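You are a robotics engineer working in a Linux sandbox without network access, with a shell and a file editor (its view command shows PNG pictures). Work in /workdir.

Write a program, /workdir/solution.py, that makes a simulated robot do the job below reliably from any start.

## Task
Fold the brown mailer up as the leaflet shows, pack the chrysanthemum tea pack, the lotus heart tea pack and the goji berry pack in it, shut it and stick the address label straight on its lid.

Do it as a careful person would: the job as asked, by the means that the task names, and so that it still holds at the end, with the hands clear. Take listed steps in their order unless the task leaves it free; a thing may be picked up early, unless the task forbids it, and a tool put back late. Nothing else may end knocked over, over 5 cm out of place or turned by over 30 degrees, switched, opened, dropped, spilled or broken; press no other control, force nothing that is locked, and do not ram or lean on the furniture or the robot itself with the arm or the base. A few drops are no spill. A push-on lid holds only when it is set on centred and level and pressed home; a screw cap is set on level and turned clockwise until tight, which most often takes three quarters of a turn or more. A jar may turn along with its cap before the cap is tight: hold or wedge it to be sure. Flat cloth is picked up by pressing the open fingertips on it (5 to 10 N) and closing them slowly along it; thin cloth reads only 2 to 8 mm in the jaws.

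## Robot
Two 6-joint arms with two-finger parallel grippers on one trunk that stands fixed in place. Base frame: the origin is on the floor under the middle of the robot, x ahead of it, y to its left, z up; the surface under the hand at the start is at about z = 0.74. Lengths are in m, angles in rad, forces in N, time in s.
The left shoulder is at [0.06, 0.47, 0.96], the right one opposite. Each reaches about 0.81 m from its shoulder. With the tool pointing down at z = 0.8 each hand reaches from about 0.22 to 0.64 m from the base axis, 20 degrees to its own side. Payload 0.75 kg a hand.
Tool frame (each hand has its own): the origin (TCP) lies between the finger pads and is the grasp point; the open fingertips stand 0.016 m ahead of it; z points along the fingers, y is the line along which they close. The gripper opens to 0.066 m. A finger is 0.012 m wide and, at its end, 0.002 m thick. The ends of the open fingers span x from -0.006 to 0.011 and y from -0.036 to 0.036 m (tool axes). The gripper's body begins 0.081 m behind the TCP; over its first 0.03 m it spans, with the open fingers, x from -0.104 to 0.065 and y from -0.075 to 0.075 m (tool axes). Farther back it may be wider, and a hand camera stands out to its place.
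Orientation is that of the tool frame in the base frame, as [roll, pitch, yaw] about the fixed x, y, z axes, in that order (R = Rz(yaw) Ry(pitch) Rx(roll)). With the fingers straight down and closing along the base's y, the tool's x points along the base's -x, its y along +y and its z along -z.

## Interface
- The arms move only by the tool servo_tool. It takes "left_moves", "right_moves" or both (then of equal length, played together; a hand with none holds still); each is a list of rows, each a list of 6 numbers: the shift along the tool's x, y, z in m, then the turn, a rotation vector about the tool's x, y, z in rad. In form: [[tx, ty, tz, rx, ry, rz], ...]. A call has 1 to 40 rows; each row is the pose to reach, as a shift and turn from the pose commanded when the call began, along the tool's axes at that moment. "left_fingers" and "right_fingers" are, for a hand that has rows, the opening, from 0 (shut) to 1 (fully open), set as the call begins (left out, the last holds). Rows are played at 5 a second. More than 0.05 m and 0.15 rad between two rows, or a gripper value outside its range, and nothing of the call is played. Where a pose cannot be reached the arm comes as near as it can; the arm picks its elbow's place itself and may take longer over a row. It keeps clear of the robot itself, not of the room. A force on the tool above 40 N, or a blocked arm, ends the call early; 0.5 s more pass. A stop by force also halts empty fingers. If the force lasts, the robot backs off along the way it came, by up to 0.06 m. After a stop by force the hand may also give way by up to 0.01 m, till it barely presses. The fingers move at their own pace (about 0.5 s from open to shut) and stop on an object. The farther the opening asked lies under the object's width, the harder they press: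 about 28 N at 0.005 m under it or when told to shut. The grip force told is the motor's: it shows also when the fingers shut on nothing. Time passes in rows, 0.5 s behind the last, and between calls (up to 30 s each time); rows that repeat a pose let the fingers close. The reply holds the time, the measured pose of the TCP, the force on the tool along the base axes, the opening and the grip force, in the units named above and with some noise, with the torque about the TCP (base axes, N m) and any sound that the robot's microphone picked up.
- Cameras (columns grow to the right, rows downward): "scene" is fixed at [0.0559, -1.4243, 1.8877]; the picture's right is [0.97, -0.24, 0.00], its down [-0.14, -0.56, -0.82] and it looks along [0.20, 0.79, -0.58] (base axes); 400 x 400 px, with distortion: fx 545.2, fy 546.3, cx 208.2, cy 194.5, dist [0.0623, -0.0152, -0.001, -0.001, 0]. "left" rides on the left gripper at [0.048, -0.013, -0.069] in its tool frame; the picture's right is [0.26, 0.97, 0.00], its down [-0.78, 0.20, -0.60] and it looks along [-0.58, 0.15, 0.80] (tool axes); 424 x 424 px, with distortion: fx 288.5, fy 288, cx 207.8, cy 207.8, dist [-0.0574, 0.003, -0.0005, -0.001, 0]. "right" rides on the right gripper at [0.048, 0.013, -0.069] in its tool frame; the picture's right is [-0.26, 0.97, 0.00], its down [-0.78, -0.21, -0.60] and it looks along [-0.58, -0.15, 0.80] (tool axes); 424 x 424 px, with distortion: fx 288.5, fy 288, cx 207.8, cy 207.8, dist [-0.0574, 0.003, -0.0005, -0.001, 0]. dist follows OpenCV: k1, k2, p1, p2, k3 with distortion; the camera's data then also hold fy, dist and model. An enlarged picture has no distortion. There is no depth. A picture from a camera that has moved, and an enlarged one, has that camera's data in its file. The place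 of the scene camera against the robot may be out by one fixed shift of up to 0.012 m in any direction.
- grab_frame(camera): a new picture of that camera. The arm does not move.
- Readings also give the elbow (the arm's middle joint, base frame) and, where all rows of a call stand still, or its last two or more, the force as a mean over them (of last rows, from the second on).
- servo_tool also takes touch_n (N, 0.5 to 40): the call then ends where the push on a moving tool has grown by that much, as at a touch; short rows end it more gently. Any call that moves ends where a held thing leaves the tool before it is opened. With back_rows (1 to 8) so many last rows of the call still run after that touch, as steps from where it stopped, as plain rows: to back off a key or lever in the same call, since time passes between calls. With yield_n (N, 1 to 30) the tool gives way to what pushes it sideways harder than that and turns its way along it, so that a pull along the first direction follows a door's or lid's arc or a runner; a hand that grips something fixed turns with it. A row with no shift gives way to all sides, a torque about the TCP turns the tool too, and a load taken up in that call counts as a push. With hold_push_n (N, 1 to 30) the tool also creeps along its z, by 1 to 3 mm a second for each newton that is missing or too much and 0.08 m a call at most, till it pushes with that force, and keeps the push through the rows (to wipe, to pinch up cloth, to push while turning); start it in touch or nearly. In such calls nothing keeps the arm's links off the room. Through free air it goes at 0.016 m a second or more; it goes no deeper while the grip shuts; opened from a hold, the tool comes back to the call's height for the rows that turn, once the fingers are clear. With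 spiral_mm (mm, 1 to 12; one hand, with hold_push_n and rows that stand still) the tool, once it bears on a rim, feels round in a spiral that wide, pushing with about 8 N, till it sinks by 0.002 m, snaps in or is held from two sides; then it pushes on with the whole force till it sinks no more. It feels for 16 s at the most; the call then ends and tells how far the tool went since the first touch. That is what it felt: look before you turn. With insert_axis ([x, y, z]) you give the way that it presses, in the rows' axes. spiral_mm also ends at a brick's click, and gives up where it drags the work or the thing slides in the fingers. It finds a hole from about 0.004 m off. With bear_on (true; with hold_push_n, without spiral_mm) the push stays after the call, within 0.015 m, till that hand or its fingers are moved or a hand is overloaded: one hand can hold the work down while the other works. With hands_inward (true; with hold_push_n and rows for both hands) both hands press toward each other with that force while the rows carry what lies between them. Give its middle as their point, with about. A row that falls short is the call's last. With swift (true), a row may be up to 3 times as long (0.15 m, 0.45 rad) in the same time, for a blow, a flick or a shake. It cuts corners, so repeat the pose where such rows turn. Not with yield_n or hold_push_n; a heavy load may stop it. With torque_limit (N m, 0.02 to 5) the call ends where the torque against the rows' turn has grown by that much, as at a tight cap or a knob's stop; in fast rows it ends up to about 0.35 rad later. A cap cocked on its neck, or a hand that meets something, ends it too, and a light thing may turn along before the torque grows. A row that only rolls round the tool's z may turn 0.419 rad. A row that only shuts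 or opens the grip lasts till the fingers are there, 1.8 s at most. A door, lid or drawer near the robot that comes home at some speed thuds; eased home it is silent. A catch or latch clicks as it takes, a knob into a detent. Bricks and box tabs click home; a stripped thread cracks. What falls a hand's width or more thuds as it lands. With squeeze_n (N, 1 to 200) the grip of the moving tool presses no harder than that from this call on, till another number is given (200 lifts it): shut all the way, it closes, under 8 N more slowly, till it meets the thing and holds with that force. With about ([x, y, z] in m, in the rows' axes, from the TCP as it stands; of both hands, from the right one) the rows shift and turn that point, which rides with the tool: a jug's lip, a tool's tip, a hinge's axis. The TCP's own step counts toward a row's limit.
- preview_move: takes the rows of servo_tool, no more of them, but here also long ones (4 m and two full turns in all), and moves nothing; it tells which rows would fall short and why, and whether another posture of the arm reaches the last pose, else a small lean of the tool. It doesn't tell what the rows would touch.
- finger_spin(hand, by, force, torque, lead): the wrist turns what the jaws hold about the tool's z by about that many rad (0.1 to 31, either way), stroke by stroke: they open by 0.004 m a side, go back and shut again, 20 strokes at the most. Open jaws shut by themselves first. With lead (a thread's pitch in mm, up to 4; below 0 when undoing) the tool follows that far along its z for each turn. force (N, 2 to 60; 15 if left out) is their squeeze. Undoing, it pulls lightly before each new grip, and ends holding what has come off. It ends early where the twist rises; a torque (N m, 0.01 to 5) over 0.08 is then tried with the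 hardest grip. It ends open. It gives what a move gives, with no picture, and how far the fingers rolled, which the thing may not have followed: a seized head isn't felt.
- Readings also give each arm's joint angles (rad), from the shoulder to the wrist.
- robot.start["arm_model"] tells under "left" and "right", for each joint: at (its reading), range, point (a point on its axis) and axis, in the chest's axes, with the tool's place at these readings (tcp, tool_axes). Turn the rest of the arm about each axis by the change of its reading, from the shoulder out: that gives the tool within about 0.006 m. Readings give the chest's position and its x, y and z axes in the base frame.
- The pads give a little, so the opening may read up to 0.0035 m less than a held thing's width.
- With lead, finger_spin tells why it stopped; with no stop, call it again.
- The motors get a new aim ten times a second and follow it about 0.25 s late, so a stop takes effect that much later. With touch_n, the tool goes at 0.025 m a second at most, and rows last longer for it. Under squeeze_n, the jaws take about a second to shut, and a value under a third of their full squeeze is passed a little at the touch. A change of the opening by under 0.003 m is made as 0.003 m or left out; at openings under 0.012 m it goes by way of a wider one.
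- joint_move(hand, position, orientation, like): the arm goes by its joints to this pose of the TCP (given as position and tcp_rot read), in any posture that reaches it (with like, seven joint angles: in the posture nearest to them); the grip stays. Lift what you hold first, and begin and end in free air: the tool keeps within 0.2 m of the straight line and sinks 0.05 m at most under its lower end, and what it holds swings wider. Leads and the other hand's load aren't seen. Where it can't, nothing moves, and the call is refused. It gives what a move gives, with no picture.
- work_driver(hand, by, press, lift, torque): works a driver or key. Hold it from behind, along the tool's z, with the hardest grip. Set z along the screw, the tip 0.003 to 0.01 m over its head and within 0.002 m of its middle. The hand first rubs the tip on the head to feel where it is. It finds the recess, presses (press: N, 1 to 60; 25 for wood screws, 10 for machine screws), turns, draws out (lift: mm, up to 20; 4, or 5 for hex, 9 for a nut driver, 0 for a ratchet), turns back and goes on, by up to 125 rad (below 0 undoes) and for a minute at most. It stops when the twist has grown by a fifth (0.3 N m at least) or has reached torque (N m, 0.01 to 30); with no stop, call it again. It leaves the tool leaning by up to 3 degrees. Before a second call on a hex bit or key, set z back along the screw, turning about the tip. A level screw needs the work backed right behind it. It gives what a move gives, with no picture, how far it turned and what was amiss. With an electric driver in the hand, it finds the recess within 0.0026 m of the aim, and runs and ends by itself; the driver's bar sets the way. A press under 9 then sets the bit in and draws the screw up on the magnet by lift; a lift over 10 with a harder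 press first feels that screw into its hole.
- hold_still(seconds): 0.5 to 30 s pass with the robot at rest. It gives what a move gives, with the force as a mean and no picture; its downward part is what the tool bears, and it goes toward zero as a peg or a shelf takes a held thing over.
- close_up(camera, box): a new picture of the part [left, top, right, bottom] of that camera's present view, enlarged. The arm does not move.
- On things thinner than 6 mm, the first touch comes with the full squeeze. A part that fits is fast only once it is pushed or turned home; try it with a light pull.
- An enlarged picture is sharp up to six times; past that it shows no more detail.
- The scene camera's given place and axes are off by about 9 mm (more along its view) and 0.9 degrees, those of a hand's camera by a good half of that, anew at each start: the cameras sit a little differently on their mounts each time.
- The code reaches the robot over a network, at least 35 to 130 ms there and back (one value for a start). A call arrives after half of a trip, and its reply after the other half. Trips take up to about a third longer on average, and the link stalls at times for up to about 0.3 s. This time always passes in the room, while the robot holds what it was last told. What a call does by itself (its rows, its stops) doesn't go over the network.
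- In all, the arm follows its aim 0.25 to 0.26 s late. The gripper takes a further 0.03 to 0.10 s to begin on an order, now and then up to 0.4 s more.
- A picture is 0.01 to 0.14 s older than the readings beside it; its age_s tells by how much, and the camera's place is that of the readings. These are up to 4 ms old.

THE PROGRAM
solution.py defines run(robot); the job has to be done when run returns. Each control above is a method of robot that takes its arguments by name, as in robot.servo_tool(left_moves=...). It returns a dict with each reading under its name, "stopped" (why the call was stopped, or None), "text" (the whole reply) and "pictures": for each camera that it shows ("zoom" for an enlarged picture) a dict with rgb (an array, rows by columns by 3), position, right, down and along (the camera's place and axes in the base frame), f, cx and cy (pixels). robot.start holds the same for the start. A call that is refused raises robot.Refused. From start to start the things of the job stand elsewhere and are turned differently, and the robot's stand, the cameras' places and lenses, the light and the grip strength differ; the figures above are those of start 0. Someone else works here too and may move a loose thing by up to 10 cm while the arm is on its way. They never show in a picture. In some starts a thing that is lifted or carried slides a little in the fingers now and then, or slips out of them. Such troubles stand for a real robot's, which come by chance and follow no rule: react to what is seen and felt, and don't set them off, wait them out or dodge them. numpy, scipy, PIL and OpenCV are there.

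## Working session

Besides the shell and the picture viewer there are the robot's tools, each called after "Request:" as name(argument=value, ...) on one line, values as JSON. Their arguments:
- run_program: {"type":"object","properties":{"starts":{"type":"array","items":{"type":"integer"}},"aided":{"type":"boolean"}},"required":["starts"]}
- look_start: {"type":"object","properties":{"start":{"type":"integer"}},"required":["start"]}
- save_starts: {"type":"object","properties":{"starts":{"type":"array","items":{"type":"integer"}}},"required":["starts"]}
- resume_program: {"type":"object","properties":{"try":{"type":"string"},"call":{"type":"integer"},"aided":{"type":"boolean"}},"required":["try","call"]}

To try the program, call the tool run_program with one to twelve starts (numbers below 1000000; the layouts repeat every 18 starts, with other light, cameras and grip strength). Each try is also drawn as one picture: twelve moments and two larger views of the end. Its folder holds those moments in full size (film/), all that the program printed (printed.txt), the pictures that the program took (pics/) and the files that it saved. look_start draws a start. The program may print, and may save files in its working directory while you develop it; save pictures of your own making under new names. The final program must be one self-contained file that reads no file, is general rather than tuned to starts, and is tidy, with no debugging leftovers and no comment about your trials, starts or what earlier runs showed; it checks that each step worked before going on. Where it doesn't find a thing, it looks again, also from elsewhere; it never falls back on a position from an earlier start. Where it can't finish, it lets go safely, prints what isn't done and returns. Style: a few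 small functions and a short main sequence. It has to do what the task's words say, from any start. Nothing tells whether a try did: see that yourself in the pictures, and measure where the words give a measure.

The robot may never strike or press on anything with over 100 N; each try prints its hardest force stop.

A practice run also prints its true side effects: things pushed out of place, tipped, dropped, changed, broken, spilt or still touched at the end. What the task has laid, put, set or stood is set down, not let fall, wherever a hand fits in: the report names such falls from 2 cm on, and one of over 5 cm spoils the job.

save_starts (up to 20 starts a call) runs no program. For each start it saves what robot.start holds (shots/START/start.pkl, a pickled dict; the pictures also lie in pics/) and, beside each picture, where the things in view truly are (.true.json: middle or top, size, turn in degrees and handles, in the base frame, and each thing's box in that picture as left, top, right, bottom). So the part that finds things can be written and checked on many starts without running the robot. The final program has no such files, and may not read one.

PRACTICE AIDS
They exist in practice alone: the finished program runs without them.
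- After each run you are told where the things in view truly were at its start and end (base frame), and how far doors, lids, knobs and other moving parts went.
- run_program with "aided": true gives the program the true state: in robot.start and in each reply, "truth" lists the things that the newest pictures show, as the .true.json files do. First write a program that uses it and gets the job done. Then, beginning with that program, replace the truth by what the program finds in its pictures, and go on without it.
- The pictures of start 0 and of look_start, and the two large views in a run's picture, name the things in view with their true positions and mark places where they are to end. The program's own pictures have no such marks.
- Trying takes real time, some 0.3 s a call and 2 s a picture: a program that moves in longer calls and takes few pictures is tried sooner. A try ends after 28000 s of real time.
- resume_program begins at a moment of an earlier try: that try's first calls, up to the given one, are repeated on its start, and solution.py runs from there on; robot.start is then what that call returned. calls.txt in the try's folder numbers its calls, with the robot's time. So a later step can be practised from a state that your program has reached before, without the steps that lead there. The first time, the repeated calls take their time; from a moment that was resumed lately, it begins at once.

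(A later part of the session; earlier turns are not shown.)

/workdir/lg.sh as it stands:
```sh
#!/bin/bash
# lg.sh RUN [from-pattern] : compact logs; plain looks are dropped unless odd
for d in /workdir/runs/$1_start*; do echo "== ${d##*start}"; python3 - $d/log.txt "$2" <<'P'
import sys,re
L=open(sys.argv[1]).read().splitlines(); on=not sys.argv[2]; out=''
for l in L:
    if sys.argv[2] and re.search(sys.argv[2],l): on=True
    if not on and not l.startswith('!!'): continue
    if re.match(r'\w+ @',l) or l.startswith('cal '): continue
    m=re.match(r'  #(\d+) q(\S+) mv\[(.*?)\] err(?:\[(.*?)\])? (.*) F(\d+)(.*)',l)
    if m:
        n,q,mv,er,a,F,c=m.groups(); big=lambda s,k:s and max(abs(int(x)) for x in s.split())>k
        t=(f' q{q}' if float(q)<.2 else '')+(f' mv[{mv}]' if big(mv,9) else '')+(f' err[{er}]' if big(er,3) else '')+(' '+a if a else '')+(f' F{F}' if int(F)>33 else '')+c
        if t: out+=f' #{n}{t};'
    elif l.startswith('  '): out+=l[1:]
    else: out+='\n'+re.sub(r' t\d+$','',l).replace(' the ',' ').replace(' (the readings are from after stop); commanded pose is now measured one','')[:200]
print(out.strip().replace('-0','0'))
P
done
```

Request:
run_program(starts=[1,5,6,9,11,15], aided=true)

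```text
start 1: the program ran to its end; ended at 762 s after 453 calls; force stops 0; side effects: none; picture: runs/068_start1/film.png
truly, at the start (base frame, m): brown mailer middle [0.359, 0.017, 0.741], turned -120.0 degrees; chrysanthemum tea pack middle [0.442, 0.427, 0.756], turned -132.0 degrees; brown mailer inside top [0.362, 0.015, 0.743], turned -120.0 degrees; lotus heart tea pack middle [0.504, 0.364, 0.756], turned -139.0 degrees; goji berry pack middle [0.566, 0.302, 0.756], turned -133.0 degrees; address label middle [0.42, -0.42, 0.815], turned -81.0 degrees; brown mailer right outer wall middle [0.294, -0.097, 0.741], turned to 0.0 degrees (shut 90.0, open 0.0); brown mailer right back ear middle [0.377, -0.133, 0.741], turned to 0.0 degrees (shut 90.0, open 0.0); brown mailer right wall top middle [0.276, -0.128, 0.741], turned to -0.0 degrees (shut 90.0, open 0.0); brown mailer back wall middle [0.438, -0.029, 0.741], turned to -0.0 degrees (shut 90.0, open 0.0); brown mailer right inner wall middle [0.258, -0.159, 0.741], turned to -0.0 degrees (shut 90.0, open 0.0); brown mailer right front ear middle [0.22, -0.044, 0.741], turned to -0.0 degrees (shut 90.0, open 0.0); brown mailer right lid wing middle [0.461, -0.17, 0.741], turned to 0.0 degrees (shut 90.0, open 0.0); brown mailer front wall middle [0.279, 0.062, 0.741], turned to 0.0 degrees (shut 90.0, open 0.0); brown mailer lid middle [0.516, -0.073, 0.741], turned to -0.0 degrees (shut 90.0, open 0.0); brown mailer left back ear middle [0.497, 0.077, 0.741], turned to 0.0 degrees (shut 90.0, open 0.0)
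truly, at the end (base frame, m): brown mailer middle [0.329, -0.021, 0.741], turned -93.0 degrees; chrysanthemum tea pack middle [0.442, 0.427, 0.756], turned -132.0 degrees; brown mailer inside top [0.333, -0.021, 0.743], turned -93.0 degrees; lotus heart tea pack middle [0.504, 0.364, 0.756], turned -139.0 degrees; goji berry pack middle [0.566, 0.302, 0.756], turned -133.0 degrees; address label middle [0.42, -0.42, 0.815], turned -81.0 degrees; brown mailer right front ear middle [0.258, -0.138, 0.772], turned to -6.8 degrees (shut 90.0, open 0.0); brown mailer front wall middle [0.267, -0.017, 0.774], turned to 83.9 degrees (shut 90.0, open 0.0); brown mailer right lid wing middle [0.407, -0.136, 0.862], turned to 1.3 degrees (shut 90.0, open 0.0); brown mailer lid middle [0.413, -0.025, 0.862], turned to 1.1 degrees (shut 90.0, open 0.0); brown mailer right outer wall middle [0.323, -0.151, 0.742], turned to 0.5 degrees (shut 90.0, open 0.0); brown mailer left inner wall middle [0.338, 0.15, 0.816], turned to 1.3 degrees (shut 90.0, open 0.0); brown mailer right back ear middle [0.389, -0.145, 0.772], turned to -1.0 degrees (shut 90.0, open 0.0); brown mailer tuck flap middle [0.428, -0.025, 0.946], turned to 0.6 degrees (shut 90.0, open 0.0); brown mailer back wall middle [0.395, -0.024, 0.773], turned to 78.1 degrees (shut 90.0, open 0.0); brown mailer right wall top middle [0.321, -0.187, 0.742], turned to 0.1 degrees (shut 90.0, open 0.0)
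truly, parts that move: brown mailer right outer wall turns from 90 (shut) to 0 (open) degrees: 0 at the start, 0 to 0.6 on the way, 0.5 at the end; brown mailer right back ear turns from 90 (shut) to 0 (open) degrees: 0 at the start, -7.2 to 0 on the way, -1 at the end; brown mailer right wall top turns from 90 (shut) to 0 (open) degrees: -0 at the start, -0 to 0.2 on the way, 0.1 at the end; brown mailer back wall turns from 90 (shut) to 0 (open) degrees: -0 at the start, -0 to 139.5 on the way, 78.1 at the end; brown mailer right inner wall turns from 90 (shut) to 0 (open) degrees: -0 at the start, -0 to -0 on the way, -0 at the end; brown mailer right front ear turns from 90 (shut) to 0 (open) degrees: -0 at the start, -18.9 to -0 on the way, -6.8 at the end; brown mailer right lid wing turns from 90 (shut) to 0 (open) degrees: 0 at the start, 0 to 3.2 on the way, 1.3 at the end; brown mailer front wall turns from 90 (shut) to 0 (open) degrees: 0 at the start, 0 to 143.3 on the way, 83.9 at the end

start 5: the program ran to its end; ended at 1323 s after 762 calls; force stops 2, the hardest at 52 N; side effects: none; picture: runs/068_start5/film.png
truly, at the start (base frame, m): brown mailer middle [0.277, -0.013, 0.741], turned -90.0 degrees; chrysanthemum tea pack middle [0.399, 0.431, 0.756], turned -136.0 degrees; brown mailer inside top [0.281, -0.013, 0.743], turned -90.0 degrees; lotus heart tea pack middle [0.457, 0.364, 0.756], turned -143.0 degrees; goji berry pack middle [0.514, 0.297, 0.756], turned -137.0 degrees; address label middle [0.308, -0.415, 0.815], turned -121.0 degrees; brown mailer back wall middle [0.369, -0.012, 0.741], turned to -0.0 degrees (shut 90.0, open 0.0); brown mailer front wall middle [0.186, -0.013, 0.741], turned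 to 0.0 degrees (shut 90.0, open 0.0); brown mailer right outer wall middle [0.278, -0.144, 0.741], turned to 0.0 degrees (shut 90.0, open 0.0); tea board middle [0.457, 0.364, 0.744], turned -139.0 degrees; brown mailer left outer wall middle [0.277, 0.118, 0.741], turned to 0.0 degrees (shut 90.0, open 0.0); brown mailer right back ear middle [0.368, -0.133, 0.741], turned to 0.0 degrees (shut 90.0, open 0.0); brown mailer left back ear middle [0.367, 0.109, 0.741], turned to 0.0 degrees (shut 90.0, open 0.0); brown mailer right front ear middle [0.188, -0.134, 0.741], turned to -0.0 degrees (shut 90.0, open 0.0); brown mailer left front ear middle [0.187, 0.108, 0.741], turned to -0.0 degrees (shut 90.0, open 0.0); brown mailer right wall top middle [0.278, -0.179, 0.741], turned to -0.0 degrees (shut 90.0, open 0.0)
truly, at the end (base frame, m): brown mailer middle [0.239, 0.043, 0.741], turned -88.0 degrees; chrysanthemum tea pack middle [0.249, -0.009, 0.751], turned 2.0 degrees; brown mailer inside top [0.243, 0.043, 0.743], turned -88.0 degrees; lotus heart tea pack middle [0.23, 0.09, 0.751], turned 5.0 degrees; goji berry pack middle [0.24, 0.039, 0.751], turned -178.0 degrees; address label middle [0.308, -0.415, 0.815], turned -121.0 degrees; brown mailer left lid wing middle [0.245, 0.131, 0.845], turned to 88.3 degrees (shut 90.0, open 0.0); brown mailer tuck flap middle [0.211, 0.042, 0.905], turned to 61.8 degrees (shut 90.0, open 0.0); brown mailer left wall top middle [0.236, 0.138, 0.806], turned to 94.0 degrees (shut 90.0, open 0.0); brown mailer right lid wing middle [0.251, -0.041, 0.845], turned to 95.2 degrees (shut 90.0, open 0.0); brown mailer left outer wall middle [0.235, 0.142, 0.774], turned to 89.6 degrees (shut 90.0, open 0.0); brown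 mailer left inner wall middle [0.236, 0.135, 0.774], turned to 85.3 degrees (shut 90.0, open 0.0); brown mailer right wall top middle [0.242, -0.052, 0.806], turned to 93.4 degrees (shut 90.0, open 0.0); brown mailer lid middle [0.269, 0.044, 0.856], turned to 30.0 degrees (shut 90.0, open 0.0); brown mailer front wall middle [0.18, 0.041, 0.774], turned to 90.3 degrees (shut 90.0, open 0.0); brown mailer right outer wall middle [0.242, -0.055, 0.774], turned to 89.6 degrees (shut 90.0, open 0.0)
truly, parts that move: brown mailer back wall turns from 90 (shut) to 0 (open) degrees: -0 at the start, -0 to 148.6 on the way, 90 at the end; brown mailer front wall turns from 90 (shut) to 0 (open) degrees: 0 at the start, 0 to 146.1 on the way, 90.3 at the end; brown mailer right outer wall turns from 90 (shut) to 0 (open) degrees: 0 at the start, 0 to 90.4 on the way, 89.6 at the end; brown mailer left outer wall turns from 90 (shut) to 0 (open) degrees: 0 at the start, -0.3 to 90.4 on the way, 89.6 at the end; brown mailer right back ear turns from 90 (shut) to 0 (open) degrees: 0 at the start, -29.3 to 164.6 on the way, 89.5 at the end; brown mailer left back ear turns from 90 (shut) to 0 (open) degrees: 0 at the start, -29.3 to 147.6 on the way, 89.5 at the end; brown mailer right front ear turns from 90 (shut) to 0 (open) degrees: -0 at the start, -26.8 to 156 on the way, 89.5 at the end; brown mailer left front ear turns from 90 (shut) to 0 (open) degrees: -0 at the start, -26.8 to 153.4 on the way, 89.5 at the end

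start 6: the program ran to its end; ended at 633 s after 383 calls; force stops 0; side effects: none; picture: runs/068_start6/film.png
truly, at the start (base frame, m): brown mailer middle [0.312, 0.101, 0.741], turned -96.0 degrees; chrysanthemum tea pack middle [0.397, 0.464, 0.756], turned -88.0 degrees; brown mailer inside top [0.316, 0.1, 0.743], turned -96.0 degrees; lotus heart tea pack middle [0.485, 0.462, 0.756], turned -95.0 degrees; goji berry pack middle [0.573, 0.46, 0.756], turned -89.0 degrees; address label middle [0.339, -0.233, 0.815], turned -108.0 degrees; brown mailer right outer wall middle [0.299, -0.03, 0.741], turned to 0.0 degrees (shut 90.0, open 0.0); brown mailer right front ear middle [0.21, -0.011, 0.741], turned to -0.0 degrees (shut 90.0, open 0.0); brown mailer front wall middle [0.221, 0.11, 0.741], turned to 0.0 degrees (shut 90.0, open 0.0); brown mailer right wall top middle [0.295, -0.065, 0.741], turned to -0.0 degrees (shut 90.0, open 0.0); brown mailer right back ear middle [0.389, -0.029, 0.741], turned to 0.0 degrees (shut 90.0, open 0.0); brown mailer back wall middle [0.403, 0.091, 0.741], turned to -0.0 degrees (shut 90.0, open 0.0); brown mailer right inner wall middle [0.292, -0.101, 0.741], turned to -0.0 degrees (shut 90.0, open 0.0); brown mailer left outer wall middle [0.325, 0.231, 0.741], turned to 0.0 degrees (shut 90.0, open 0.0); brown mailer left front ear middle [0.234, 0.23, 0.741], turned to -0.0 degrees (shut 90.0, open 0.0); brown mailer right lid wing middle [0.482, -0.028, 0.741], turned to 0.0 degrees (shut 90.0, open 0.0)
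truly, at the end (base frame, m): brown mailer middle [0.321, 0.078, 0.741], turned -90.0 degrees; chrysanthemum tea pack middle [0.397, 0.464, 0.756], turned -88.0 degrees; brown mailer inside top [0.325, 0.078, 0.743], turned -90.0 degrees; lotus heart tea pack middle [0.485, 0.462, 0.756], turned -95.0 degrees; goji berry pack middle [0.573, 0.46, 0.756], turned -89.0 degrees; address label middle [0.339, -0.233, 0.815], turned -108.0 degrees; brown mailer right front ear middle [0.255, -0.043, 0.772], turned to -6.4 degrees (shut 90.0, open 0.0); brown mailer front wall middle [0.258, 0.079, 0.773], turned to 82.3 degrees (shut 90.0, open 0.0); brown mailer right lid wing middle [0.4, -0.033, 0.863], turned to 1.3 degrees (shut 90.0, open 0.0); brown mailer lid middle [0.401, 0.078, 0.862], turned to 1.0 degrees (shut 90.0, open 0.0); brown mailer left inner wall middle [0.322, 0.249, 0.816], turned to 1.3 degrees (shut 90.0, open 0.0); brown mailer tuck flap middle [0.415, 0.078, 0.947], turned to 0.6 degrees (shut 90.0, open 0.0); brown mailer right outer wall middle [0.321, -0.053, 0.742], turned to 0.4 degrees (shut 90.0, open 0.0); brown mailer right back ear middle [0.387, -0.043, 0.772], turned to -2.7 degrees (shut 90.0, open 0.0); brown mailer back wall middle [0.386, 0.078, 0.774], turned to 79.7 degrees (shut 90.0, open 0.0); brown mailer right wall top middle [0.321, -0.089, 0.742], turned to -0.1 degrees (shut 90.0, open 0.0)
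truly, parts that move: brown mailer right outer wall turns from 90 (shut) to 0 (open) degrees: 0 at the start, 0 to 0.6 on the way, 0.4 at the end; brown mailer right front ear turns from 90 (shut) to 0 (open) degrees: -0 at the start, -20 to -0 on the way, -6.4 at the end; brown mailer front wall turns from 90 (shut) to 0 (open) degrees: 0 at the start, 0 to 143.8 on the way, 82.3 at the end; brown mailer right wall top turns from 90 (shut) to 0 (open) degrees: -0 at the start, -0.1 to 0.2 on the way, -0.1 at the end; brown mailer right back ear turns from 90 (shut) to 0 (open) degrees: 0 at the start, -15.6 to 0 on the way, -2.7 at the end; brown mailer back wall turns from 90 (shut) to 0 (open) degrees: -0 at the start, -0 to 143.4 on the way, 79.7 at the end; brown mailer right inner wall turns from 90 (shut) to 0 (open) degrees: -0 at the start, -0 to 0.1 on the way, 0.1 at the end; brown mailer left outer wall turns from 90 (shut) to 0 (open) degrees: 0 at the start, -0.2 to 88.4 on the way, 46.2 at the end

start 9: the program ran to its end; ended at 601 s after 381 calls; force stops 0; side effects: none; picture: runs/068_start9/film.png
truly, at the start (base frame, m): brown mailer middle [0.331, 0.136, 0.741], turned -119.0 degrees; chrysanthemum tea pack middle [0.344, 0.609, 0.756], turned 171.0 degrees; brown mailer inside top [0.334, 0.134, 0.743], turned -119.0 degrees; lotus heart tea pack middle [0.325, 0.523, 0.756], turned 164.0 degrees; goji berry pack middle [0.307, 0.437, 0.756], turned 170.0 degrees; address label middle [0.327, -0.232, 0.815], turned -67.0 degrees; brown mailer right outer wall middle [0.268, 0.021, 0.741], turned to 0.0 degrees (shut 90.0, open 0.0); brown mailer right wall top middle [0.251, -0.011, 0.741], turned to -0.0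 degrees (shut 90.0, open 0.0); brown mailer right back ear middle [0.352, -0.014, 0.741], turned to 0.0 degrees (shut 90.0, open 0.0); brown mailer right inner wall middle [0.234, -0.042, 0.741], turned to -0.0 degrees (shut 90.0, open 0.0); brown mailer back wall middle [0.411, 0.092, 0.741], turned to -0.0 degrees (shut 90.0, open 0.0); brown mailer front wall middle [0.25, 0.179, 0.741], turned to 0.0 degrees (shut 90.0, open 0.0); brown mailer right lid wing middle [0.437, -0.049, 0.741], turned to 0.0 degrees (shut 90.0, open 0.0); brown mailer left front ear middle [0.309, 0.285, 0.741], turned to -0.0 degrees (shut 90.0, open 0.0); brown mailer lid middle [0.49, 0.049, 0.741], turned to -0.0 degrees (shut 90.0, open 0.0); brown mailer left inner wall middle [0.427, 0.313, 0.742], turned to -0.0 degrees (shut 90.0, open 0.0)
truly, at the end (base frame, m): brown mailer middle [0.328, 0.113, 0.741], turned -91.0 degrees; chrysanthemum tea pack middle [0.344, 0.609, 0.756], turned 171.0 degrees; brown mailer inside top [0.332, 0.113, 0.743], turned -91.0 degrees; lotus heart tea pack middle [0.325, 0.523, 0.756], turned 164.0 degrees; goji berry pack middle [0.307, 0.437, 0.756], turned 170.0 degrees; address label middle [0.327, -0.232, 0.815], turned -67.0 degrees; brown mailer right front ear middle [0.258, -0.006, 0.772], turned to -11.5 degrees (shut 90.0, open 0.0); brown mailer front wall middle [0.266, 0.115, 0.774], turned to 84.9 degrees (shut 90.0, open 0.0); brown mailer right lid wing middle [0.394, 0.0, 0.864], turned to 1.3 degrees (shut 90.0, open 0.0); brown mailer lid middle [0.397, 0.111, 0.863], turned to 1.4 degrees (shut 90.0, open 0.0); brown mailer tuck flap middle [0.404, 0.111, 0.949], turned to 0.6 degrees (shut 90.0, open 0.0); brown mailer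 right outer wall middle [0.324, -0.018, 0.742], turned to 0.6 degrees (shut 90.0, open 0.0); brown mailer left inner wall middle [0.332, 0.285, 0.815], turned to 1.3 degrees (shut 90.0, open 0.0); brown mailer right back ear middle [0.39, -0.01, 0.772], turned to -6.7 degrees (shut 90.0, open 0.0); brown mailer back wall middle [0.39, 0.112, 0.774], turned to 84.3 degrees (shut 90.0, open 0.0); brown mailer right wall top middle [0.323, -0.054, 0.742], turned to -0.1 degrees (shut 90.0, open 0.0)
truly, parts that move: brown mailer right outer wall turns from 90 (shut) to 0 (open) degrees: 0 at the start, 0 to 0.6 on the way, 0.6 at the end; brown mailer right wall top turns from 90 (shut) to 0 (open) degrees: -0 at the start, -0.1 to 0.2 on the way, -0.1 at the end; brown mailer right back ear turns from 90 (shut) to 0 (open) degrees: 0 at the start, -25.5 to 0 on the way, -6.7 at the end; brown mailer right inner wall turns from 90 (shut) to 0 (open) degrees: -0 at the start, -0 to 0.1 on the way, 0.1 at the end; brown mailer back wall turns from 90 (shut) to 0 (open) degrees: -0 at the start, -0 to 147.2 on the way, 84.3 at the end; brown mailer front wall turns from 90 (shut) to 0 (open) degrees: 0 at the start, 0 to 147.3 on the way, 84.9 at the end; brown mailer right lid wing turns from 90 (shut) to 0 (open) degrees: 0 at the start, 0 to 1.3 on the way, 1.3 at the end; brown mailer left front ear turns from 90 (shut) to 0 (open) degrees: -0 at the start, -27.9 to 155.5 on the way, 89.7 at the end

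start 11: the program ran to its end; ended at 808 s after 476 calls; force stops 0; side effects: none; picture: runs/068_start11/film.png
truly, at the start (base frame, m): brown mailer middle [0.354, -0.093, 0.741], turned -63.0 degrees; chrysanthemum tea pack middle [0.339, 0.283, 0.756], turned -58.0 degrees; brown mailer inside top [0.357, -0.091, 0.743], turned -63.0 degrees; lotus heart tea pack middle [0.416, 0.325, 0.756], turned -65.0 degrees; goji berry pack middle [0.493, 0.367, 0.756], turned -59.0 degrees; address label middle [0.374, -0.466, 0.815], turned -107.0 degrees; brown mailer right outer wall middle [0.412, -0.21, 0.741], turned to 0.0 degrees (shut 90.0, open 0.0); brown mailer right wall top middle [0.428, -0.242, 0.741], turned to -0.0 degrees (shut 90.0, open 0.0); brown mailer right front ear middle [0.327, -0.242, 0.741], turned to -0.0 degrees (shut 90.0, open 0.0); brown mailer right back ear middle [0.489, -0.161, 0.741], turned to 0.0 degrees (shut 90.0, open 0.0); brown mailer left back ear middle [0.38, 0.056, 0.741], turned to 0.0 degrees (shut 90.0, open 0.0); brown mailer left lid wing middle [0.467, 0.088, 0.741], turned to 0.0 degrees (shut 90.0, open 0.0); brown mailer front wall middle [0.272, -0.134, 0.741], turned to 0.0 degrees (shut 90.0, open 0.0); brown mailer right inner wall middle [0.444, -0.274, 0.741], turned to -0.0 degrees (shut 90.0, open 0.0); brown mailer back wall middle [0.436, -0.052, 0.741], turned to -0.0 degrees (shut 90.0, open 0.0); brown mailer left inner wall middle [0.263, 0.088, 0.742], turned to -0.0 degrees (shut 90.0, open 0.0)
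truly, at the end (base frame, m): brown mailer middle [0.341, -0.06, 0.741], turned -90.0 degrees; chrysanthemum tea pack middle [0.339, 0.283, 0.756], turned -58.0 degrees; brown mailer inside top [0.345, -0.06, 0.743], turned -90.0 degrees; lotus heart tea pack middle [0.416, 0.325, 0.756], turned -65.0 degrees; goji berry pack middle [0.493, 0.367, 0.756], turned -59.0 degrees; address label middle [0.374, -0.466, 0.815], turned -107.0 degrees; brown mailer right front ear middle [0.274, -0.18, 0.772], turned to -9.7 degrees (shut 90.0, open 0.0); brown mailer front wall middle [0.28, -0.06, 0.774], turned to 84.9 degrees (shut 90.0, open 0.0); brown mailer right lid wing middle [0.411, -0.172, 0.864], turned to 1.3 degrees (shut 90.0, open 0.0); brown mailer lid middle [0.412, -0.061, 0.863], turned to 1.3 degrees (shut 90.0, open 0.0); brown mailer tuck flap middle [0.419, -0.061, 0.949], turned to 0.8 degrees (shut 90.0, open 0.0); brown mailer right outer wall middle [0.34, -0.191, 0.742], turned to 0.6 degrees (shut 90.0, open 0.0); brown mailer left inner wall middle [0.343, 0.11, 0.816], turned to 1.3 degrees (shut 90.0, open 0.0); brown mailer right back ear middle [0.406, -0.182, 0.772], turned to -6.6 degrees (shut 90.0, open 0.0); brown mailer right wall top middle [0.34, -0.227, 0.742], turned to 0.1 degrees (shut 90.0, open 0.0); brown mailer back wall middle [0.404, -0.06, 0.774], turned to 83.9 degrees (shut 90.0, open 0.0)
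truly, parts that move: brown mailer right outer wall turns from 90 (shut) to 0 (open) degrees: 0 at the start, 0 to 0.8 on the way, 0.6 at the end; brown mailer right wall top turns from 90 (shut) to 0 (open) degrees: -0 at the start, -0 to 0.2 on the way, 0.1 at the end; brown mailer right front ear turns from 90 (shut) to 0 (open) degrees: -0 at the start, -24.6 to -0 on the way, -9.7 at the end; brown mailer right back ear turns from 90 (shut) to 0 (open) degrees: 0 at the start, -25.4 to 0 on the way, -6.6 at the end; brown mailer left back ear turns from 90 (shut) to 0 (open) degrees: 0 at the start, -25.4 to 148.2 on the way, 84.4 at the end; brown mailer left lid wing turns from 90 (shut) to 0 (open) degrees: 0 at the start, 0 to 0.4 on the way, 0.3 at the end; brown mailer front wall turns from 90 (shut) to 0 (open) degrees: 0 at the start, 0 to 145.4 on the way, 84.9 at the end; brown mailer right inner wall turns from 90 (shut) to 0 (open) degrees: -0 at the start, -0 to -0 on the way, -0 at the end

start 15: the program ran to its end; ended at 582 s after 363 calls; force stops 0; side effects: none; picture: runs/068_start15/film.png
truly, at the start (base frame, m): brown mailer middle [0.275, 0.037, 0.741], turned -66.0 degrees; chrysanthemum tea pack middle [0.334, 0.383, 0.756], turned -85.0 degrees; brown mailer inside top [0.278, 0.039, 0.743], turned -66.0 degrees; lotus heart tea pack middle [0.422, 0.386, 0.756], turned -92.0 degrees; goji berry pack middle [0.51, 0.389, 0.756], turned -86.0 degrees; address label middle [0.347, -0.357, 0.815], turned -56.0 degrees; brown mailer right back ear middle [0.406, -0.037, 0.741], turned to 0.0 degrees (shut 90.0, open 0.0); brown mailer right outer wall middle [0.328, -0.083, 0.741], turned to 0.0 degrees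 (shut 90.0, open 0.0); brown mailer back wall middle [0.358, 0.075, 0.741], turned to -0.0 degrees (shut 90.0, open 0.0); brown mailer right wall top middle [0.343, -0.115, 0.741], turned to -0.0 degrees (shut 90.0, open 0.0); brown mailer right lid wing middle [0.486, 0.01, 0.741], turned to 0.0 degrees (shut 90.0, open 0.0); brown mailer right inner wall middle [0.357, -0.147, 0.741], turned to -0.0 degrees (shut 90.0, open 0.0); brown mailer lid middle [0.44, 0.111, 0.741], turned to -0.0 degrees (shut 90.0, open 0.0); brown mailer right front ear middle [0.242, -0.11, 0.741], turned to -0.0 degrees (shut 90.0, open 0.0); brown mailer front wall middle [0.191, 0.0, 0.741], turned to 0.0 degrees (shut 90.0, open 0.0); brown mailer left back ear middle [0.307, 0.185, 0.741], turned to 0.0 degrees (shut 90.0, open 0.0)
truly, at the end (base frame, m): brown mailer middle [0.337, 0.002, 0.741], turned -91.0 degrees; chrysanthemum tea pack middle [0.334, 0.383, 0.756], turned -85.0 degrees; brown mailer inside top [0.341, 0.002, 0.743], turned -91.0 degrees; lotus heart tea pack middle [0.422, 0.386, 0.756], turned -92.0 degrees; goji berry pack middle [0.51, 0.389, 0.756], turned -86.0 degrees; address label middle [0.347, -0.357, 0.815], turned -56.0 degrees; brown mailer right front ear middle [0.268, -0.117, 0.772], turned to -12.4 degrees (shut 90.0, open 0.0); brown mailer front wall middle [0.276, 0.004, 0.774], turned to 86.0 degrees (shut 90.0, open 0.0); brown mailer right lid wing middle [0.405, -0.11, 0.864], turned to 1.3 degrees (shut 90.0, open 0.0); brown mailer lid middle [0.408, 0.001, 0.863], turned to 1.3 degrees (shut 90.0, open 0.0); brown mailer tuck flap middle [0.414, 0.001, 0.949], turned to 1.0 degrees (shut 90.0, open 0.0); brown mailer right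 outer wall middle [0.334, -0.129, 0.742], turned to 0.5 degrees (shut 90.0, open 0.0); brown mailer left inner wall middle [0.34, 0.173, 0.816], turned to 1.3 degrees (shut 90.0, open 0.0); brown mailer right back ear middle [0.4, -0.12, 0.772], turned to -6.8 degrees (shut 90.0, open 0.0); brown mailer back wall middle [0.399, 0.001, 0.774], turned to 83.9 degrees (shut 90.0, open 0.0); brown mailer right wall top middle [0.334, -0.164, 0.742], turned to 0.1 degrees (shut 90.0, open 0.0)
truly, parts that move: brown mailer right back ear turns from 90 (shut) to 0 (open) degrees: 0 at the start, -26.2 to 0 on the way, -6.8 at the end; brown mailer right outer wall turns from 90 (shut) to 0 (open) degrees: 0 at the start, 0 to 0.6 on the way, 0.5 at the end; brown mailer back wall turns from 90 (shut) to 0 (open) degrees: -0 at the start, -0 to 147.3 on the way, 83.9 at the end; brown mailer right wall top turns from 90 (shut) to 0 (open) degrees: -0 at the start, -0 to 0.2 on the way, 0.1 at the end; brown mailer right lid wing turns from 90 (shut) to 0 (open) degrees: 0 at the start, 0 to 3.5 on the way, 1.3 at the end; brown mailer right inner wall turns from 90 (shut) to 0 (open) degrees: -0 at the start, -0 to -0 on the way, -0 at the end; brown mailer lid turns from 90 (shut) to 0 (open) degrees: -0 at the start, -1.2 to 11.1 on the way, 1.3 at the end; brown mailer right front ear turns from 90 (shut) to 0 (open) degrees: -0 at the start, -28.5 to -0 on the way, -12.4 at the end
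```

```bash
cd /workdir && ./lg.sh 068 && for s in 1 5 6 9 11 15; do echo == $s; cat runs/068_start$s/exp.txt; done
```

```text
== 1
packs [2 2 -179] [2 1 180] [3 0 179] label [-3 -2 -1]
.lift lid @44 #63 mv[13 4 -5]; #182 back=0/0; #195 back=0/0; #210 back=-1/0; #225 back=0/0; #240 back=0/0; #254 back=2/3; #269 back=0/1; #284 back=39/39;
.lift front wall @287 #308 front=53/52;
.fold front wall @309 #326 front=84/84;
.fold back wall @329 #361 back=80 lid=-1 RFE=5/-7;
.fold left front ear @362 #369 RFE=5/-7; #384 LFE=89/90 RFE=5/-7;
.fold left back ear @385 #401 back=64/62 LBE=86/86 RFE=5/-7;
.lift left side @402 #415 back=64/62 LO=46/46 RFE=5/-7;
.set back wall upright @416 #427 back=81/79 RFE=5/-7; #438 back=81/79 RFE=6/-7; #449 back=81/79 RFE=6/-7;
!! #453 Stopped: could not set back wall upright. Not done: fold mailer, pack teas, shut lid, stick label on.
end t 762.2 calls 453
== 11
packs [-1 -3 0] [-2 -3 0] [-3 -4 0] label [2 1 0]
.lift lid @44 #183 back=0/0; #198 back=0/0; #213 back=0/0; #225 back=0/0; #238 back=0/0; #251 back=0/0; #266 back=0/0; #279 back=0/0; #293 back=10/11; #307 back=43/43;
.lift front wall @310 #331 front=53/52;
.fold front wall @332 #349 front=85/85;
.fold back wall @352 #383 back=85 lid=-1;
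.fold left front ear @384 #407 LFE=89/90;
.fold left back ear @408 #424 back=68/67 LBE=84/84;
.lift left side @425 #438 back=69/67 LO=46/46;
.set back wall upright @439 #450 back=86/84; #461 back=86/84; #472 back=86/84;
!! #476 Stopped: could not set back wall upright. Not done: fold mailer, pack teas, shut lid, stick label on.
end t 808.4 calls 476
== 15
packs [2 2 0] [2 1 0] [2 1 -1] label [-2 -1 -1]
.lift lid @44 #169 back=0/0; #182 back=17/17; #195 back=44/44;
.lift front wall @198 #219 front=52/52;
.fold front wall @220 #237 front=86/86;
.fold back wall @240 #270 back=84 lid=-1;
.fold left front ear @271 #294 LFE=89/90;
.fold left back ear @295 #311 back=68/66 LBE=84/85;
.lift left side @312 #325 back=68/67 LO=46;
.set back wall upright @326 #337 back=86/84; #348 back=86/84; #359 back=86/84;
!! #363 Stopped: could not set back wall upright. Not done: fold mailer, pack teas, shut lid, stick label on.
end t 582.3 calls 363
== 5
packs [2 1 180] [2 1 179] [3 -1 179] label [0 -1 0]
.lift lid @44
!! #68 lift lid: a pose was out of reach #77 back=0/0; #190 back=0/0; #202 back=2/2; #217 back=44/43;
.lift front wall @220 #240 front=53/53;
.fold front wall @241 #258 front=86/85;
.fold back wall @261 #292 back=86 lid=-1;
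.fold left front ear @293 #315 LFE=88/89;
.fold left back ear @316 #334 back=69/67 LBE=85/85;
.lift left side @335 #348 back=69/68 LO=46;
.set back wall upright @349 #360 back=87/86;
.roll left side in @361 #382 LO=88;
.press left side home @383
.fold right front ear @396 #418 RFE=89/90;
.fold right back ear @419 #435 back=89/89 RBE=93;
.lift right side @436 #449 back=89/89 RO=45;
.roll right side in @450 #471 RO=88;
.press right side home @472
.fold left wing @485 #505 LW=90;
.fold right wing @508 #527 RW=86; #539 RW=92;
.pack chrysanthemum pack @547
.pack lotus heart pack @574
!! #585 pack lotus heart pack: stopped in row 6 (left hand): held thing left tool; commanded pose is now measured one packs [-1 0 179]
.pack goji berry pack @634
.fold tuck flap @659 #678 tuck=55/54;
.shut lid @679 #701 q0.18 mv[-100 23 5] lid=11/12 tuck=55/53 F35 cpu29; #708 q0.16;
!! #716 shut lid: stopped in row 10 (left hand): force on tool passed its limit at 52 N #729 q0.17 err[-6 -2 0] lid=28 tuck=52/49;
!! #747 shut lid: stopped in row 18 (left hand): force on tool passed its limit at 50 N #760 q0.19 mv[0 15 1] err[-7 -2 0] lid=33/30 tuck=61/62;
!! #762 Stopped: could not shut lid. Not done: shut lid, stick label on.
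end t 1323.5 calls 762
== 6
packs [1 0 0] [2 -2 180] [2 -2 0] label [-1 0 1]
.lift lid @44 #158 back=0/0; #172 back=9/11; #184 back=46/43;
.lift front wall @187 #208 front=53/53;
.fold front wall @209 #226 front=83/82;
.fold back wall @229 #275 back=83 lid=-1;
.draw mailer into place @276
!! #283 draw mailer into place: a pose was out of reach
.fold left front ear @299 #314 LFE=90/90;
.fold left back ear @315 #331 back=66/64 LBE=86/86;
.lift left side @332 #345 back=67/64 LO=46/46;
.set back wall upright @346 #357 back=85/82; #368 back=84/82; #379 back=84/82;
!! #383 Stopped: could not set back wall upright. Not done: fold mailer, pack teas, shut lid, stick label on.
end t 633.0 calls 383
== 9
packs [-3 0 180] [-3 -1 180] [-2 -2 -179] label [-2 1 -1]
.lift lid @44 #168 back=0/0; #181 back=10/10; #194 back=44/43;
.lift front wall @197 #218 front=52/52;
.fold front wall @219 #236 front=85/84;
.fold back wall @239 #285 back=85 lid=-1;
.draw mailer into place @286
.fold left front ear @297 #312 LFE=89/90;
.fold left back ear @313 #329 back=67/65 LBE=85/85;
.lift left side @330 #343 back=67/66 LO=46;
.set back wall upright @344 #355 back=86/84; #366 back=86/84; #377 back=86/84;
!! #381 Stopped: could not set back wall upright. Not done: fold mailer, pack teas, shut lid, stick label on.
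end t 600.9 calls 381
== 1
base 0+0(1,1,-2>-16,-7,-6) 0+0(0,1,-2>-18,-6,-3)
slow 0+0(1,0,-1>-15,-9,-1) 0+0(0,0,-1>-18,-7,-2)
allslow 8+6(1,0,-1>0,0,-1) 7+6(0,2,-2>0,2,-1)
dp 8+7(0,2,-2>-2,5,2) 8+7(0,1,-2>-2,4,3)
dm 0+0(-1,2,-2>-17,-11,-1) 0+0(-1,0,-2>-17,-11,-3)
f10 0+0(-1,0,-2>-23,-8,-4) 0+0(-2,1,-2>-24,-8,-4)
f5 0+0(-1,0,-2>-11,-4,-2) 0+0(-1,1,-2>-12,-3,-2)
down 0+0(-1,1,-2>-17,-6,-4) 0+0(-1,1,-2>-16,-6,-2)
inb 0+0(-1,1,-1>-20,-6,-3) 0+0(-1,1,-2>-20,-7,-3)
== 5
base 7+6(-1,0,0>-1,0,0) 0+0(-1,-1,0>-17,-8,-2)
slow 7+6(-1,2,0>-1,1,0) 7+6(-2,-1,0>-2,-1,0)
allslow 0+0(-1,1,0>-16,-8,-2) 7+6(-1,1,0>-2,1,0)
dp 0+0(-1,1,0>-16,-1,-2) 0+0(-1,1,0>-16,-2,-2)
dm 0+0(-1,0,0>-12,-11,-2) 0+0(-2,0,0>-15,-14,1)
f10 7+6(-1,-1,0>-2,0,0) 0+0(-2,1,0>-23,-8,-4)
f5 7+6(-1,0,0>-1,1,0) 0+0(-1,-1,0>-11,-5,0)
down 6+5(-1,0,0>-1,2,-4) 0+0(-1,0,0>-16,-7,-3)
inb 7+7(-2,-1,0>-3,0,1) 0+0(-2,0,0>-21,-7,-1)
== 6
base 0+0(-1,1,0>-15,-6,-3) 0+0(0,0,0>-15,-6,-4)
slow 0+0(0,0,0>-15,-6,-3) 0+0(0,0,0>-16,-6,-3)
allslow 0+0(0,0,0>-15,-6,-3) 0+0(0,0,0>-17,-5,-5)
dp 7+6(-1,1,0>-2,3,1) 0+0(0,0,0>-15,-2,-4)
dm 0+0(-2,0,0>-16,-12,-4) 0+0(0,0,0>-17,-11,-5)
f10 0+0(-2,-1,0>-21,-7,-7) 7+6(0,0,0>-2,1,0)
f5 0+0(-2,0,0>-10,-4,-3) 0+0(-1,-1,0>-11,-5,-2)
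down 0+0(-2,0,0>-15,-6,-5) 0+0(-1,0,0>-16,-7,-4)
inb 0+0(-2,0,0>-19,-6,-4) 7+7(-1,0,0>-2,1,2)
== 9
base 7+6(-1,0,-1>-2,0,-1) 7+5(-2,0,-1>-2,0,-3)
slow 7+6(-1,0,-1>-2,1,-1) 7+6(-2,-2,-1>-2,-2,-1)
allslow 7+6(-2,-1,-1>-2,0,0) 7+6(-3,-2,-1>-2,-1,-1)
dp 8+6(-2,-1,-1>-4,3,1) 8+6(-2,-1,-1>-4,1,1)
dm 0+0(-3,-2,-1>-12,-11,-3) 6+5(-2,-1,-1>-3,-2,-5)
f10 0+0(-4,-2,-1>-18,-8,-6) 7+6(-4,-1,0>-4,-1,-3)
f5 0+0(-3,0,-1>-8,-4,-2) 0+0(-3,-3,-1>-8,-5,-1)
down 0+0(-1,1,-1>-12,-6,-6) 0+0(-1,1,-1>-12,-6,-4)
inb 0+0(-3,-1,-1>-17,-5,-5) 0+0(-3,-1,-1>-17,-6,-3)
== 11
base 6+5(1,0,0>0,1,-3) 7+6(1,0,1>0,1,2)
slow 6+5(0,0,0>-1,2,-6) 0+0(1,-1,1>-13,-7,-3)
allslow 0+0(-2,0,0>-14,-5,-4) 0+0(1,-1,1>-13,-7,-3)
dp 0+0(-1,0,1>-13,-1,-5) 0+0(1,-1,1>-14,-2,-4)
dm 0+0(-2,0,1>-14,-11,-5) 7+5(0,0,1>-1,-3,-2)
f10 0+0(-2,-2,1>-20,-8,-5) 6+6(-2,-1,1>-3,1,-3)
f5 0+0(1,0,0>-9,-5,-3) 7+5(-3,-2,0>-3,-1,-1)
down 0+0(0,1,0>-14,-6,-6) 0+0(-1,0,1>-14,-6,-6)
inb 0+0(-2,0,0>-18,-7,-3) 0+0(-4,-4,1>-20,-7,-4)
== 15
base 7+6(0,2,0>-1,3,-2) 7+6(-1,-1,0>-1,0,-1)
slow 7+6(-1,0,0>-1,1,0) 7+5(-1,1,0>-1,2,-3)
allslow 7+6(-1,0,0>-1,1,-1) 7+6(-1,-1,0>-2,1,-2)
dp 0+0(-1,0,0>-15,0,-6) 0+0(-3,0,0>-15,1,-5)
dm 7+5(-1,-1,0>-2,-4,-3) 0+0(-3,-2,0>-15,-10,-5)
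f10 6+5(-3,-1,1>-4,0,-4) 0+0(-3,-2,0>-22,-8,-6)
f5 7+5(-4,-3,0>-4,-2,-2) 0+0(1,0,0>-10,-3,-2)
down 6+5(-5,-2,0>-5,1,-5) 0+0(1,1,0>-15,-5,-4)
inb 0+0(-6,-3,0>-21,-6,-3) 0+0(-3,1,0>-20,-4,-4)
```

```bash
cd /workdir && f(){ awk -v a=$2 -v b=$3 '$1>=a && $1<=b' runs/068_start$1/trace.txt | grep -vE "park|views" | cut -c1-${4:-150}; echo; }; for s in 1 6 15 5; do grep -E "overfold_back" runs/068_start$s/trace.txt | sed -n '3,4p;7p;11,12p' | sed -E 's/<[a-z_]+//' | cut -c1-150; done; f 5 361 395 130| grep -E "latch|seat|bear" | sed -E 's/<[a-z_]+//'
```

```text
344 overfold_back r[ 12 -20 37] F[8 3 5] w0 box[-10 -1 -3] RBE=-2 back=137 lid=1 LBE=-2
345 crease r[ 11 -20 36] F[9 4 6] w0 box[-10 -1 -3] RBE=-5 LBE=-5
348 crease r[ 11 -20 35] F[8 4 2] w0 box[-10 -1 -3]
352 crease r[ 11 -20 35] F[5 2 4] w0 box[-10 -1 -3]
353 overfold_back r[ 108 -219 145] F[8 2 0] w0 box[-10 -1 -3] RBE=-1 LBE=-1
258 overfold_back r[ 11 -20 40] F[8 4 5] w0 box[-5 -2 -2] RBE=-3 back=138 LBE=-3 lid=2
259 crease r[ 11 -20 39] F[6 3 4] w0 box[-5 -2 -2] RBE=-5 LBE=-5
262 crease r[ 9 -20 36] F[ 3 -4 7] w0 box[-5 -2 -2] RBE=-12 LBE=-12
266 crease r[ 7 -20 36] F[ 0 -6 4] w0 box[-5 -2 -2]
267 overfold_back r[ 108 -219 145] F[ 7 4 -2] w0 box[-5 -2 -2] RBE=-3 LBE=-3
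253 overfold_back r[ 13 -21 42] F[6 1 7] w0 box[-5 -0 -1] RBE=-4 back=139 LBE=-4
254 crease r[ 11 -20 41] F[9 2 6] w0 box[-5 -0 -1] RBE=-7 back=140 LBE=-7
257 crease r[ 8 -20 37] F[ 5 -3 13] w0 box[-5 -0 -1] RBE=-18 back=145 LBE=-18
261 crease r[ 7 -20 35] F[ 4 -2 8] w0 box[-5 -0 -1]
262 overfold_back r[ 107 -218 145] F[ 7 2 -2] w0 box[-5 -0 -1] RBE=-10 LBE=-10
275 overfold_back r[ 14 -20 42] F[8 0 9] w0 box[-1 1 1] back=139 RBE=-5 LBE=-5 lid=2
276 crease r[ 13 -20 41] F[ 6 -2 8] w0 box[-1 1 1] back=141 RBE=-9 LBE=-9
279 crease r[ 8 -20 36] F[ 6 -1 13] w0 box[-1 1 1] back=147 RBE=-22 LBE=-22
283 crease r[ 7 -20 35] F[ 1 -5 6] w0 box[-1 1 -0]
284 overfold_back r[ 107 -219 144] F[ 6 3 -2] w0 box[-1 1 -0] RBE=-12 LBE=-12
371 latch_side l[-8 90 18] F[ 0 -6 0] w22 box[-2 3 1] LT=88 LI=77
372 latch_side l[-7 95 20] F[ 1 -4 0] w12 box[-1 3 1] LT=70 LI=107
373 latch_side l[-7 96 20] F[ 2 -8 -5] w8 box[-1 3 1] LI=109
374 latch_side l[-7 96 20] F[-2 -1 14] w9 box[-1 3 1]
375 latch_side l[-6 96 19] F[-2 1 18] w9 box[-1 3 1] LT=78 LI=102
376 latch_side l[-6 96 17] F[-3 2 23] w9 box[-1 2 1] LT=80 LI=100 click, click
377 latch_side l[-4 94 90] F[ 0 1 -3] w26 box[-1 2 1]
384 seat_side l[ 0 91 109] F[-3 5 -1] w0 box[1 1 0]
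385 touch_down l[ 1 92 79] F[ 2 -2 2] w0 box[1 1 0]
386 touch_down l[ 1 91 70] F[ 0 -1 12] w0 box[1 1 0]
387 bear l[ 1 91 69] F[ 1 -2 15] w0 box[1 1 0] LT=85 LI=94
388 bear l[ 1 92 69] F[-1 2 17] w0 box[1 1 0] LT=91 LI=89
389 bear l[ 1 91 68] F[ 2 -3 24] w0 box[1 1 0] LT=95 LI=86
390 rise l[ 0 93 129] F[ 0 1 -4] w0 box[-1 2 0]
```

```bash
cd /workdir && f(){ awk -v a=$2 -v b=$3 '$1>=a && $1<=b' runs/068_start$1/trace.txt | grep -vE "park|views" | sed -E 's/<[a-z_]+//' | cut -c1-${4:-150}; echo; }; f 5 548 700 140
```

```text
548 pick_pack l[ 75 452 100] F[-5 0 0] w66 box[-0 1 0]
551 pick_pack l[ 76 452 44] F[1 1 2] w66 box[-0 1 0]
552 trim l[ 74 452 42] F[ 6 0 -2] w66 box[-0 1 0]
555 pick_pack l[ 72 453 15] F[2 1 2] w66 box[-0 1 0]
556 grip l[ 71 453 14] F[-2 -1 5] w44 box[-0 1 0]
557 pick_pack l[ 72 454 107] F[ 0 0 -3] w44 box[-0 1 0]
558 place_pack l[-67 230 104] F[ 3 -5 -2] w44 box[-0 1 0]
559 place_pack l[ -9 -30 31] F[ 0 -1 2] w44 box[-0 1 0]
560 trim l[ -8 -31 32] F[ 0 1 -3] w44 box[-0 1 0]
561 trim l[ -7 -32 34] F[-1 2 -3] w44 box[-0 1 0]
562 place_pack l[ -8 -32 10] F[ 2 -2 2] w44 box[-0 1 0]
563 grip l[ -8 -32 9] F[ 1 -2 2] w51 box[-0 1 0]
564 place_pack l[-23 -31 115] F[ 1 1 -3] w51 box[-0 1 0]
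565 in_box l[-68 -31 131] F[ 2 -9 -1] w66 box[-0 1 0]
566 in_box l[-58 25 131] F[ 2 -7 -1] w66 box[-0 1 0]
569 in_box l[-58 -22 129] F[-1 8 -1] w66 box[-0 1 0]
572 pack_teas l[-67 229 120] F[ 3 -4 -1] w66 box[-0 1 0]
573 pack_teas l[-67 230 120] F[ 2 -4 -1] w66 box[-0 1 0]
575 pick_pack l[115 372 100] F[-5 2 0] w66 box[-0 1 0]
578 pick_pack l[114 372 44] F[1 0 2] w66 box[-0 1 0]
581 pick_pack l[115 373 15] F[2 0 2] w66 box[-0 1 0]
582 grip l[114 374 13] F[0 0 4] w44 box[-0 1 0]
583 pick_pack l[115 372 109] F[ 0 1 -4] w44 box[-0 1 0]
584 place_pack l[-66 229 105] F[-1 0 0] w27 box[-0 1 0] stopped in row 6 (left hand): the held thing left the tool; the commanded pose is no
586 back_off l[-67 230 104] F[0 0 1] w25 box[-0 1 0]
587 back_off l[-82 234 157] F[ 1 1 -3] w25 box[-0 1 0]
588 rise l[-82 232 177] F[ 1 -1 -4] w25 box[-0 1 0]
589 back_off r[ -98 -173 202] F[0 1 0] w66 box[-0 1 0]
590 in_box l[-66 233 131] F[ 0 -1 3] w66 box[-0 1 0]
591 in_box l[-59 27 129] F[-1 6 -1] w66 box[-0 1 0]
594 in_box l[-58 -22 129] F[-2 8 -1] w66 box[-0 1 0]
603 pick_pack l[-19 269 101] F[ 1 -1 3] w66 box[7 11 -3]
606 pick_pack l[-23 264 43] F[1 0 2] w66 box[7 11 -3]
607 trim l[-22 265 42] F[ 1 -1 1] w66 box[7 11 -3]
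608 trim l[-22 265 42] F[ 2 -1 -3] w66 box[7 11 -3]
611 pick_pack l[-24 264 17] F[1 0 1] w66 box[7 11 -3]
612 grip l[-24 263 15] F[3 0 6] w44 box[7 11 -3]
613 pick_pack l[-25 263 110] F[-1 0 -3] w44 box[7 11 -3]
614 place_pack l[-66 231 106] F[ 3 -5 -2] w44 box[7 11 -3]
615 place_pack l[-7 31 36] F[ 0 -2 2] w44 box[7 10 -3]
616 place_pack l[-6 30 16] F[-2 2 11] w44 box[8 10 -3]
617 grip l[-6 30 15] F[0 1 8] w51 box[8 10 -3]
618 place_pack l[-21 30 115] F[ 1 1 -3] w51 box[8 10 -3]
619 in_box l[-66 30 131] F[ 2 -6 -1] w66 box[8 10 -3]
620 in_box l[-57 26 130] F[-3 7 0] w66 box[8 10 -3]
623 in_box l[-58 -24 129] F[-2 9 -1] w66 box[8 10 -3]
626 spread_packs l[ 2 1 35] F[-3 6 1] w0 box[8 10 -3]
627 trim l[ 3 -1 34] F[-3 6 2] w0 box[8 10 -3]
628 spread_packs l[ 6 -4 21] F[-1 1 11] w0 box[10 8 -3]
629 grip l[ 7 -5 20] F[-1 3 14] w30 box[10 8 -3]
630 grip l[ 7 -5 20] F[-1 5 11] w47 box[10 7 -3]
631 spread_packs l[-22 -1 116] F[ 3 -8 -1] w48 box[9 9 -3]
632 pack_teas l[-67 228 121] F[ 3 -4 0] w48 box[9 9 -3]
633 pack_teas l[-67 229 120] F[ 2 -5 -1] w48 box[9 9 -3]
635 pick_pack l[174 304 99] F[-6 2 0] w66 box[9 9 -3]
638 pick_pack l[175 306 44] F[2 0 2] w66 box[9 9 -3]
641 pick_pack l[175 306 17] F[ 1 -2 2] w66 box[9 9 -3]
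642 grip l[174 306 15] F[ 0 -1 3] w44 box[9 9 -3]
643 pick_pack l[174 305 110] F[-1 0 -3] w44 box[9 9 -3]
644 place_pack l[-65 230 106] F[ 2 -4 -2] w44 box[9 9 -3]
645 place_pack l[-10 1 33] F[-1 1 2] w44 box[9 9 -3]
646 trim l[-8 -1 34] F[-3 6 0] w44 box[9 9 -3]
647 trim l[-8 -1 34] F[ 1 -1 1] w44 box[9 9 -3]
648 place_pack l[-6 -4 22] F[-1 2 12] w45 box[10 7 -3]
649 grip l[-5 -4 20] F[-4 8 13] w51 box[10 7 -3]
650 place_pack l[-20 -1 114] F[ 0 1 -3] w51 box[9 8 -3]
651 in_box l[-67 -2 131] F[ 2 -7 -1] w66 box[9 8 -3]
652 in_box l[-58 24 131] F[ 1 -7 -1] w66 box[9 8 -3]
655 in_box l[-58 -24 129] F[-2 8 0] w66 box[9 8 -3]
658 pack_teas l[-67 228 121] F[ 2 -5 -1] w66 box[9 8 -3]
660 fly_in r[ 7 -132 108] F[-4 -2 2] w0 box[9 8 -3]
661 touch_down r[ 10 -96 78] F[-3 -2 1] w0 box[9 8 -3]
662 touch_down r[ 10 -96 65] F[1 0 2] w0 box[9 8 -3]
663 bear r[ 10 -96 65] F[ 2 0 14] w0 box[9 8 -3]
664 bear r[ 10 -97 65] F[ 2 0 22] w0 box[9 8 -3]
667 fold_tuck l[ 58 130 224] F[-5 1 2] w36 box[0 2 0]
668 fold_tuck l[ 59 63 225] F[-5 3 0] w36 box[0 2 0]
669 grip l[ 60 62 225] F[-3 4 1] w2 box[0 2 0]
670 fold_tuck l[ 12 61 175] F[-5 3 3] w2 box[0 2 0] lid=2 tuck=96
671 wait r[ 6 -104 63] F[ 2 -2 19] w0 box[0 2 0]
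672 fold_tuck l[ 16 62 197] F[-1 0 0] w2 box[0 2 0] tuck=68
673 fold_tuck l[ 16 159 199] F[ 3 -2 -4] w36 box[0 2 0]
679 wait r[ 6 -104 63] F[ 2 -1 19] w0 box[-0 2 0]
680 push_lid l[ 90 111 179] F[-6 4 -1] w0 box[-0 2 0]
681 push_lid l[ 81 11 159] F[-8 8 -2] w0 box[-0 2 0]
682 push_lid l[-16 11 123] F[ 5 -5 0] w0 box[-57 -2 9] back=91 lid=17
683 wait r[ -1 -110 47] F[0 0 1] w0 box[-61 -2 9] lid=15
684 push_lid l[ 13 1 190] F[ 5 -7 2] w0 box[-63 -2 10] lid=11
685 tuck_in l[-18 1 186] F[ 5 -6 1] w66 box[-63 -2 10] lid=15
686 tuck_in l[-47 -6 99] F[ 2 7 34] w66 box[-63 1 2] tuck=108
687 bear l[-47 -6 99] F[ 3 4 18] w66 box[-63 1 2]
688 bear l[-47 -6 99] F[ 2 8 10] w66 box[-63 1 2]
689 bear l[-49 -8 99] F[ 4 3 18] w66 box[-65 -0 2]
690 wait l[-50 -8 99] F[ 4 2 20] w66 r[ -2 -112 44] F[ 0 -1 1] w0 box[-65 -1 2]
691 rise l[-64 0 126] F[ 0 0 -4] w66 box[-83 5 2] lid=9 tuck=63
692 rise r[ 3 -100 129] F[ 0 0 -3] w0 box[-83 5 2]
```

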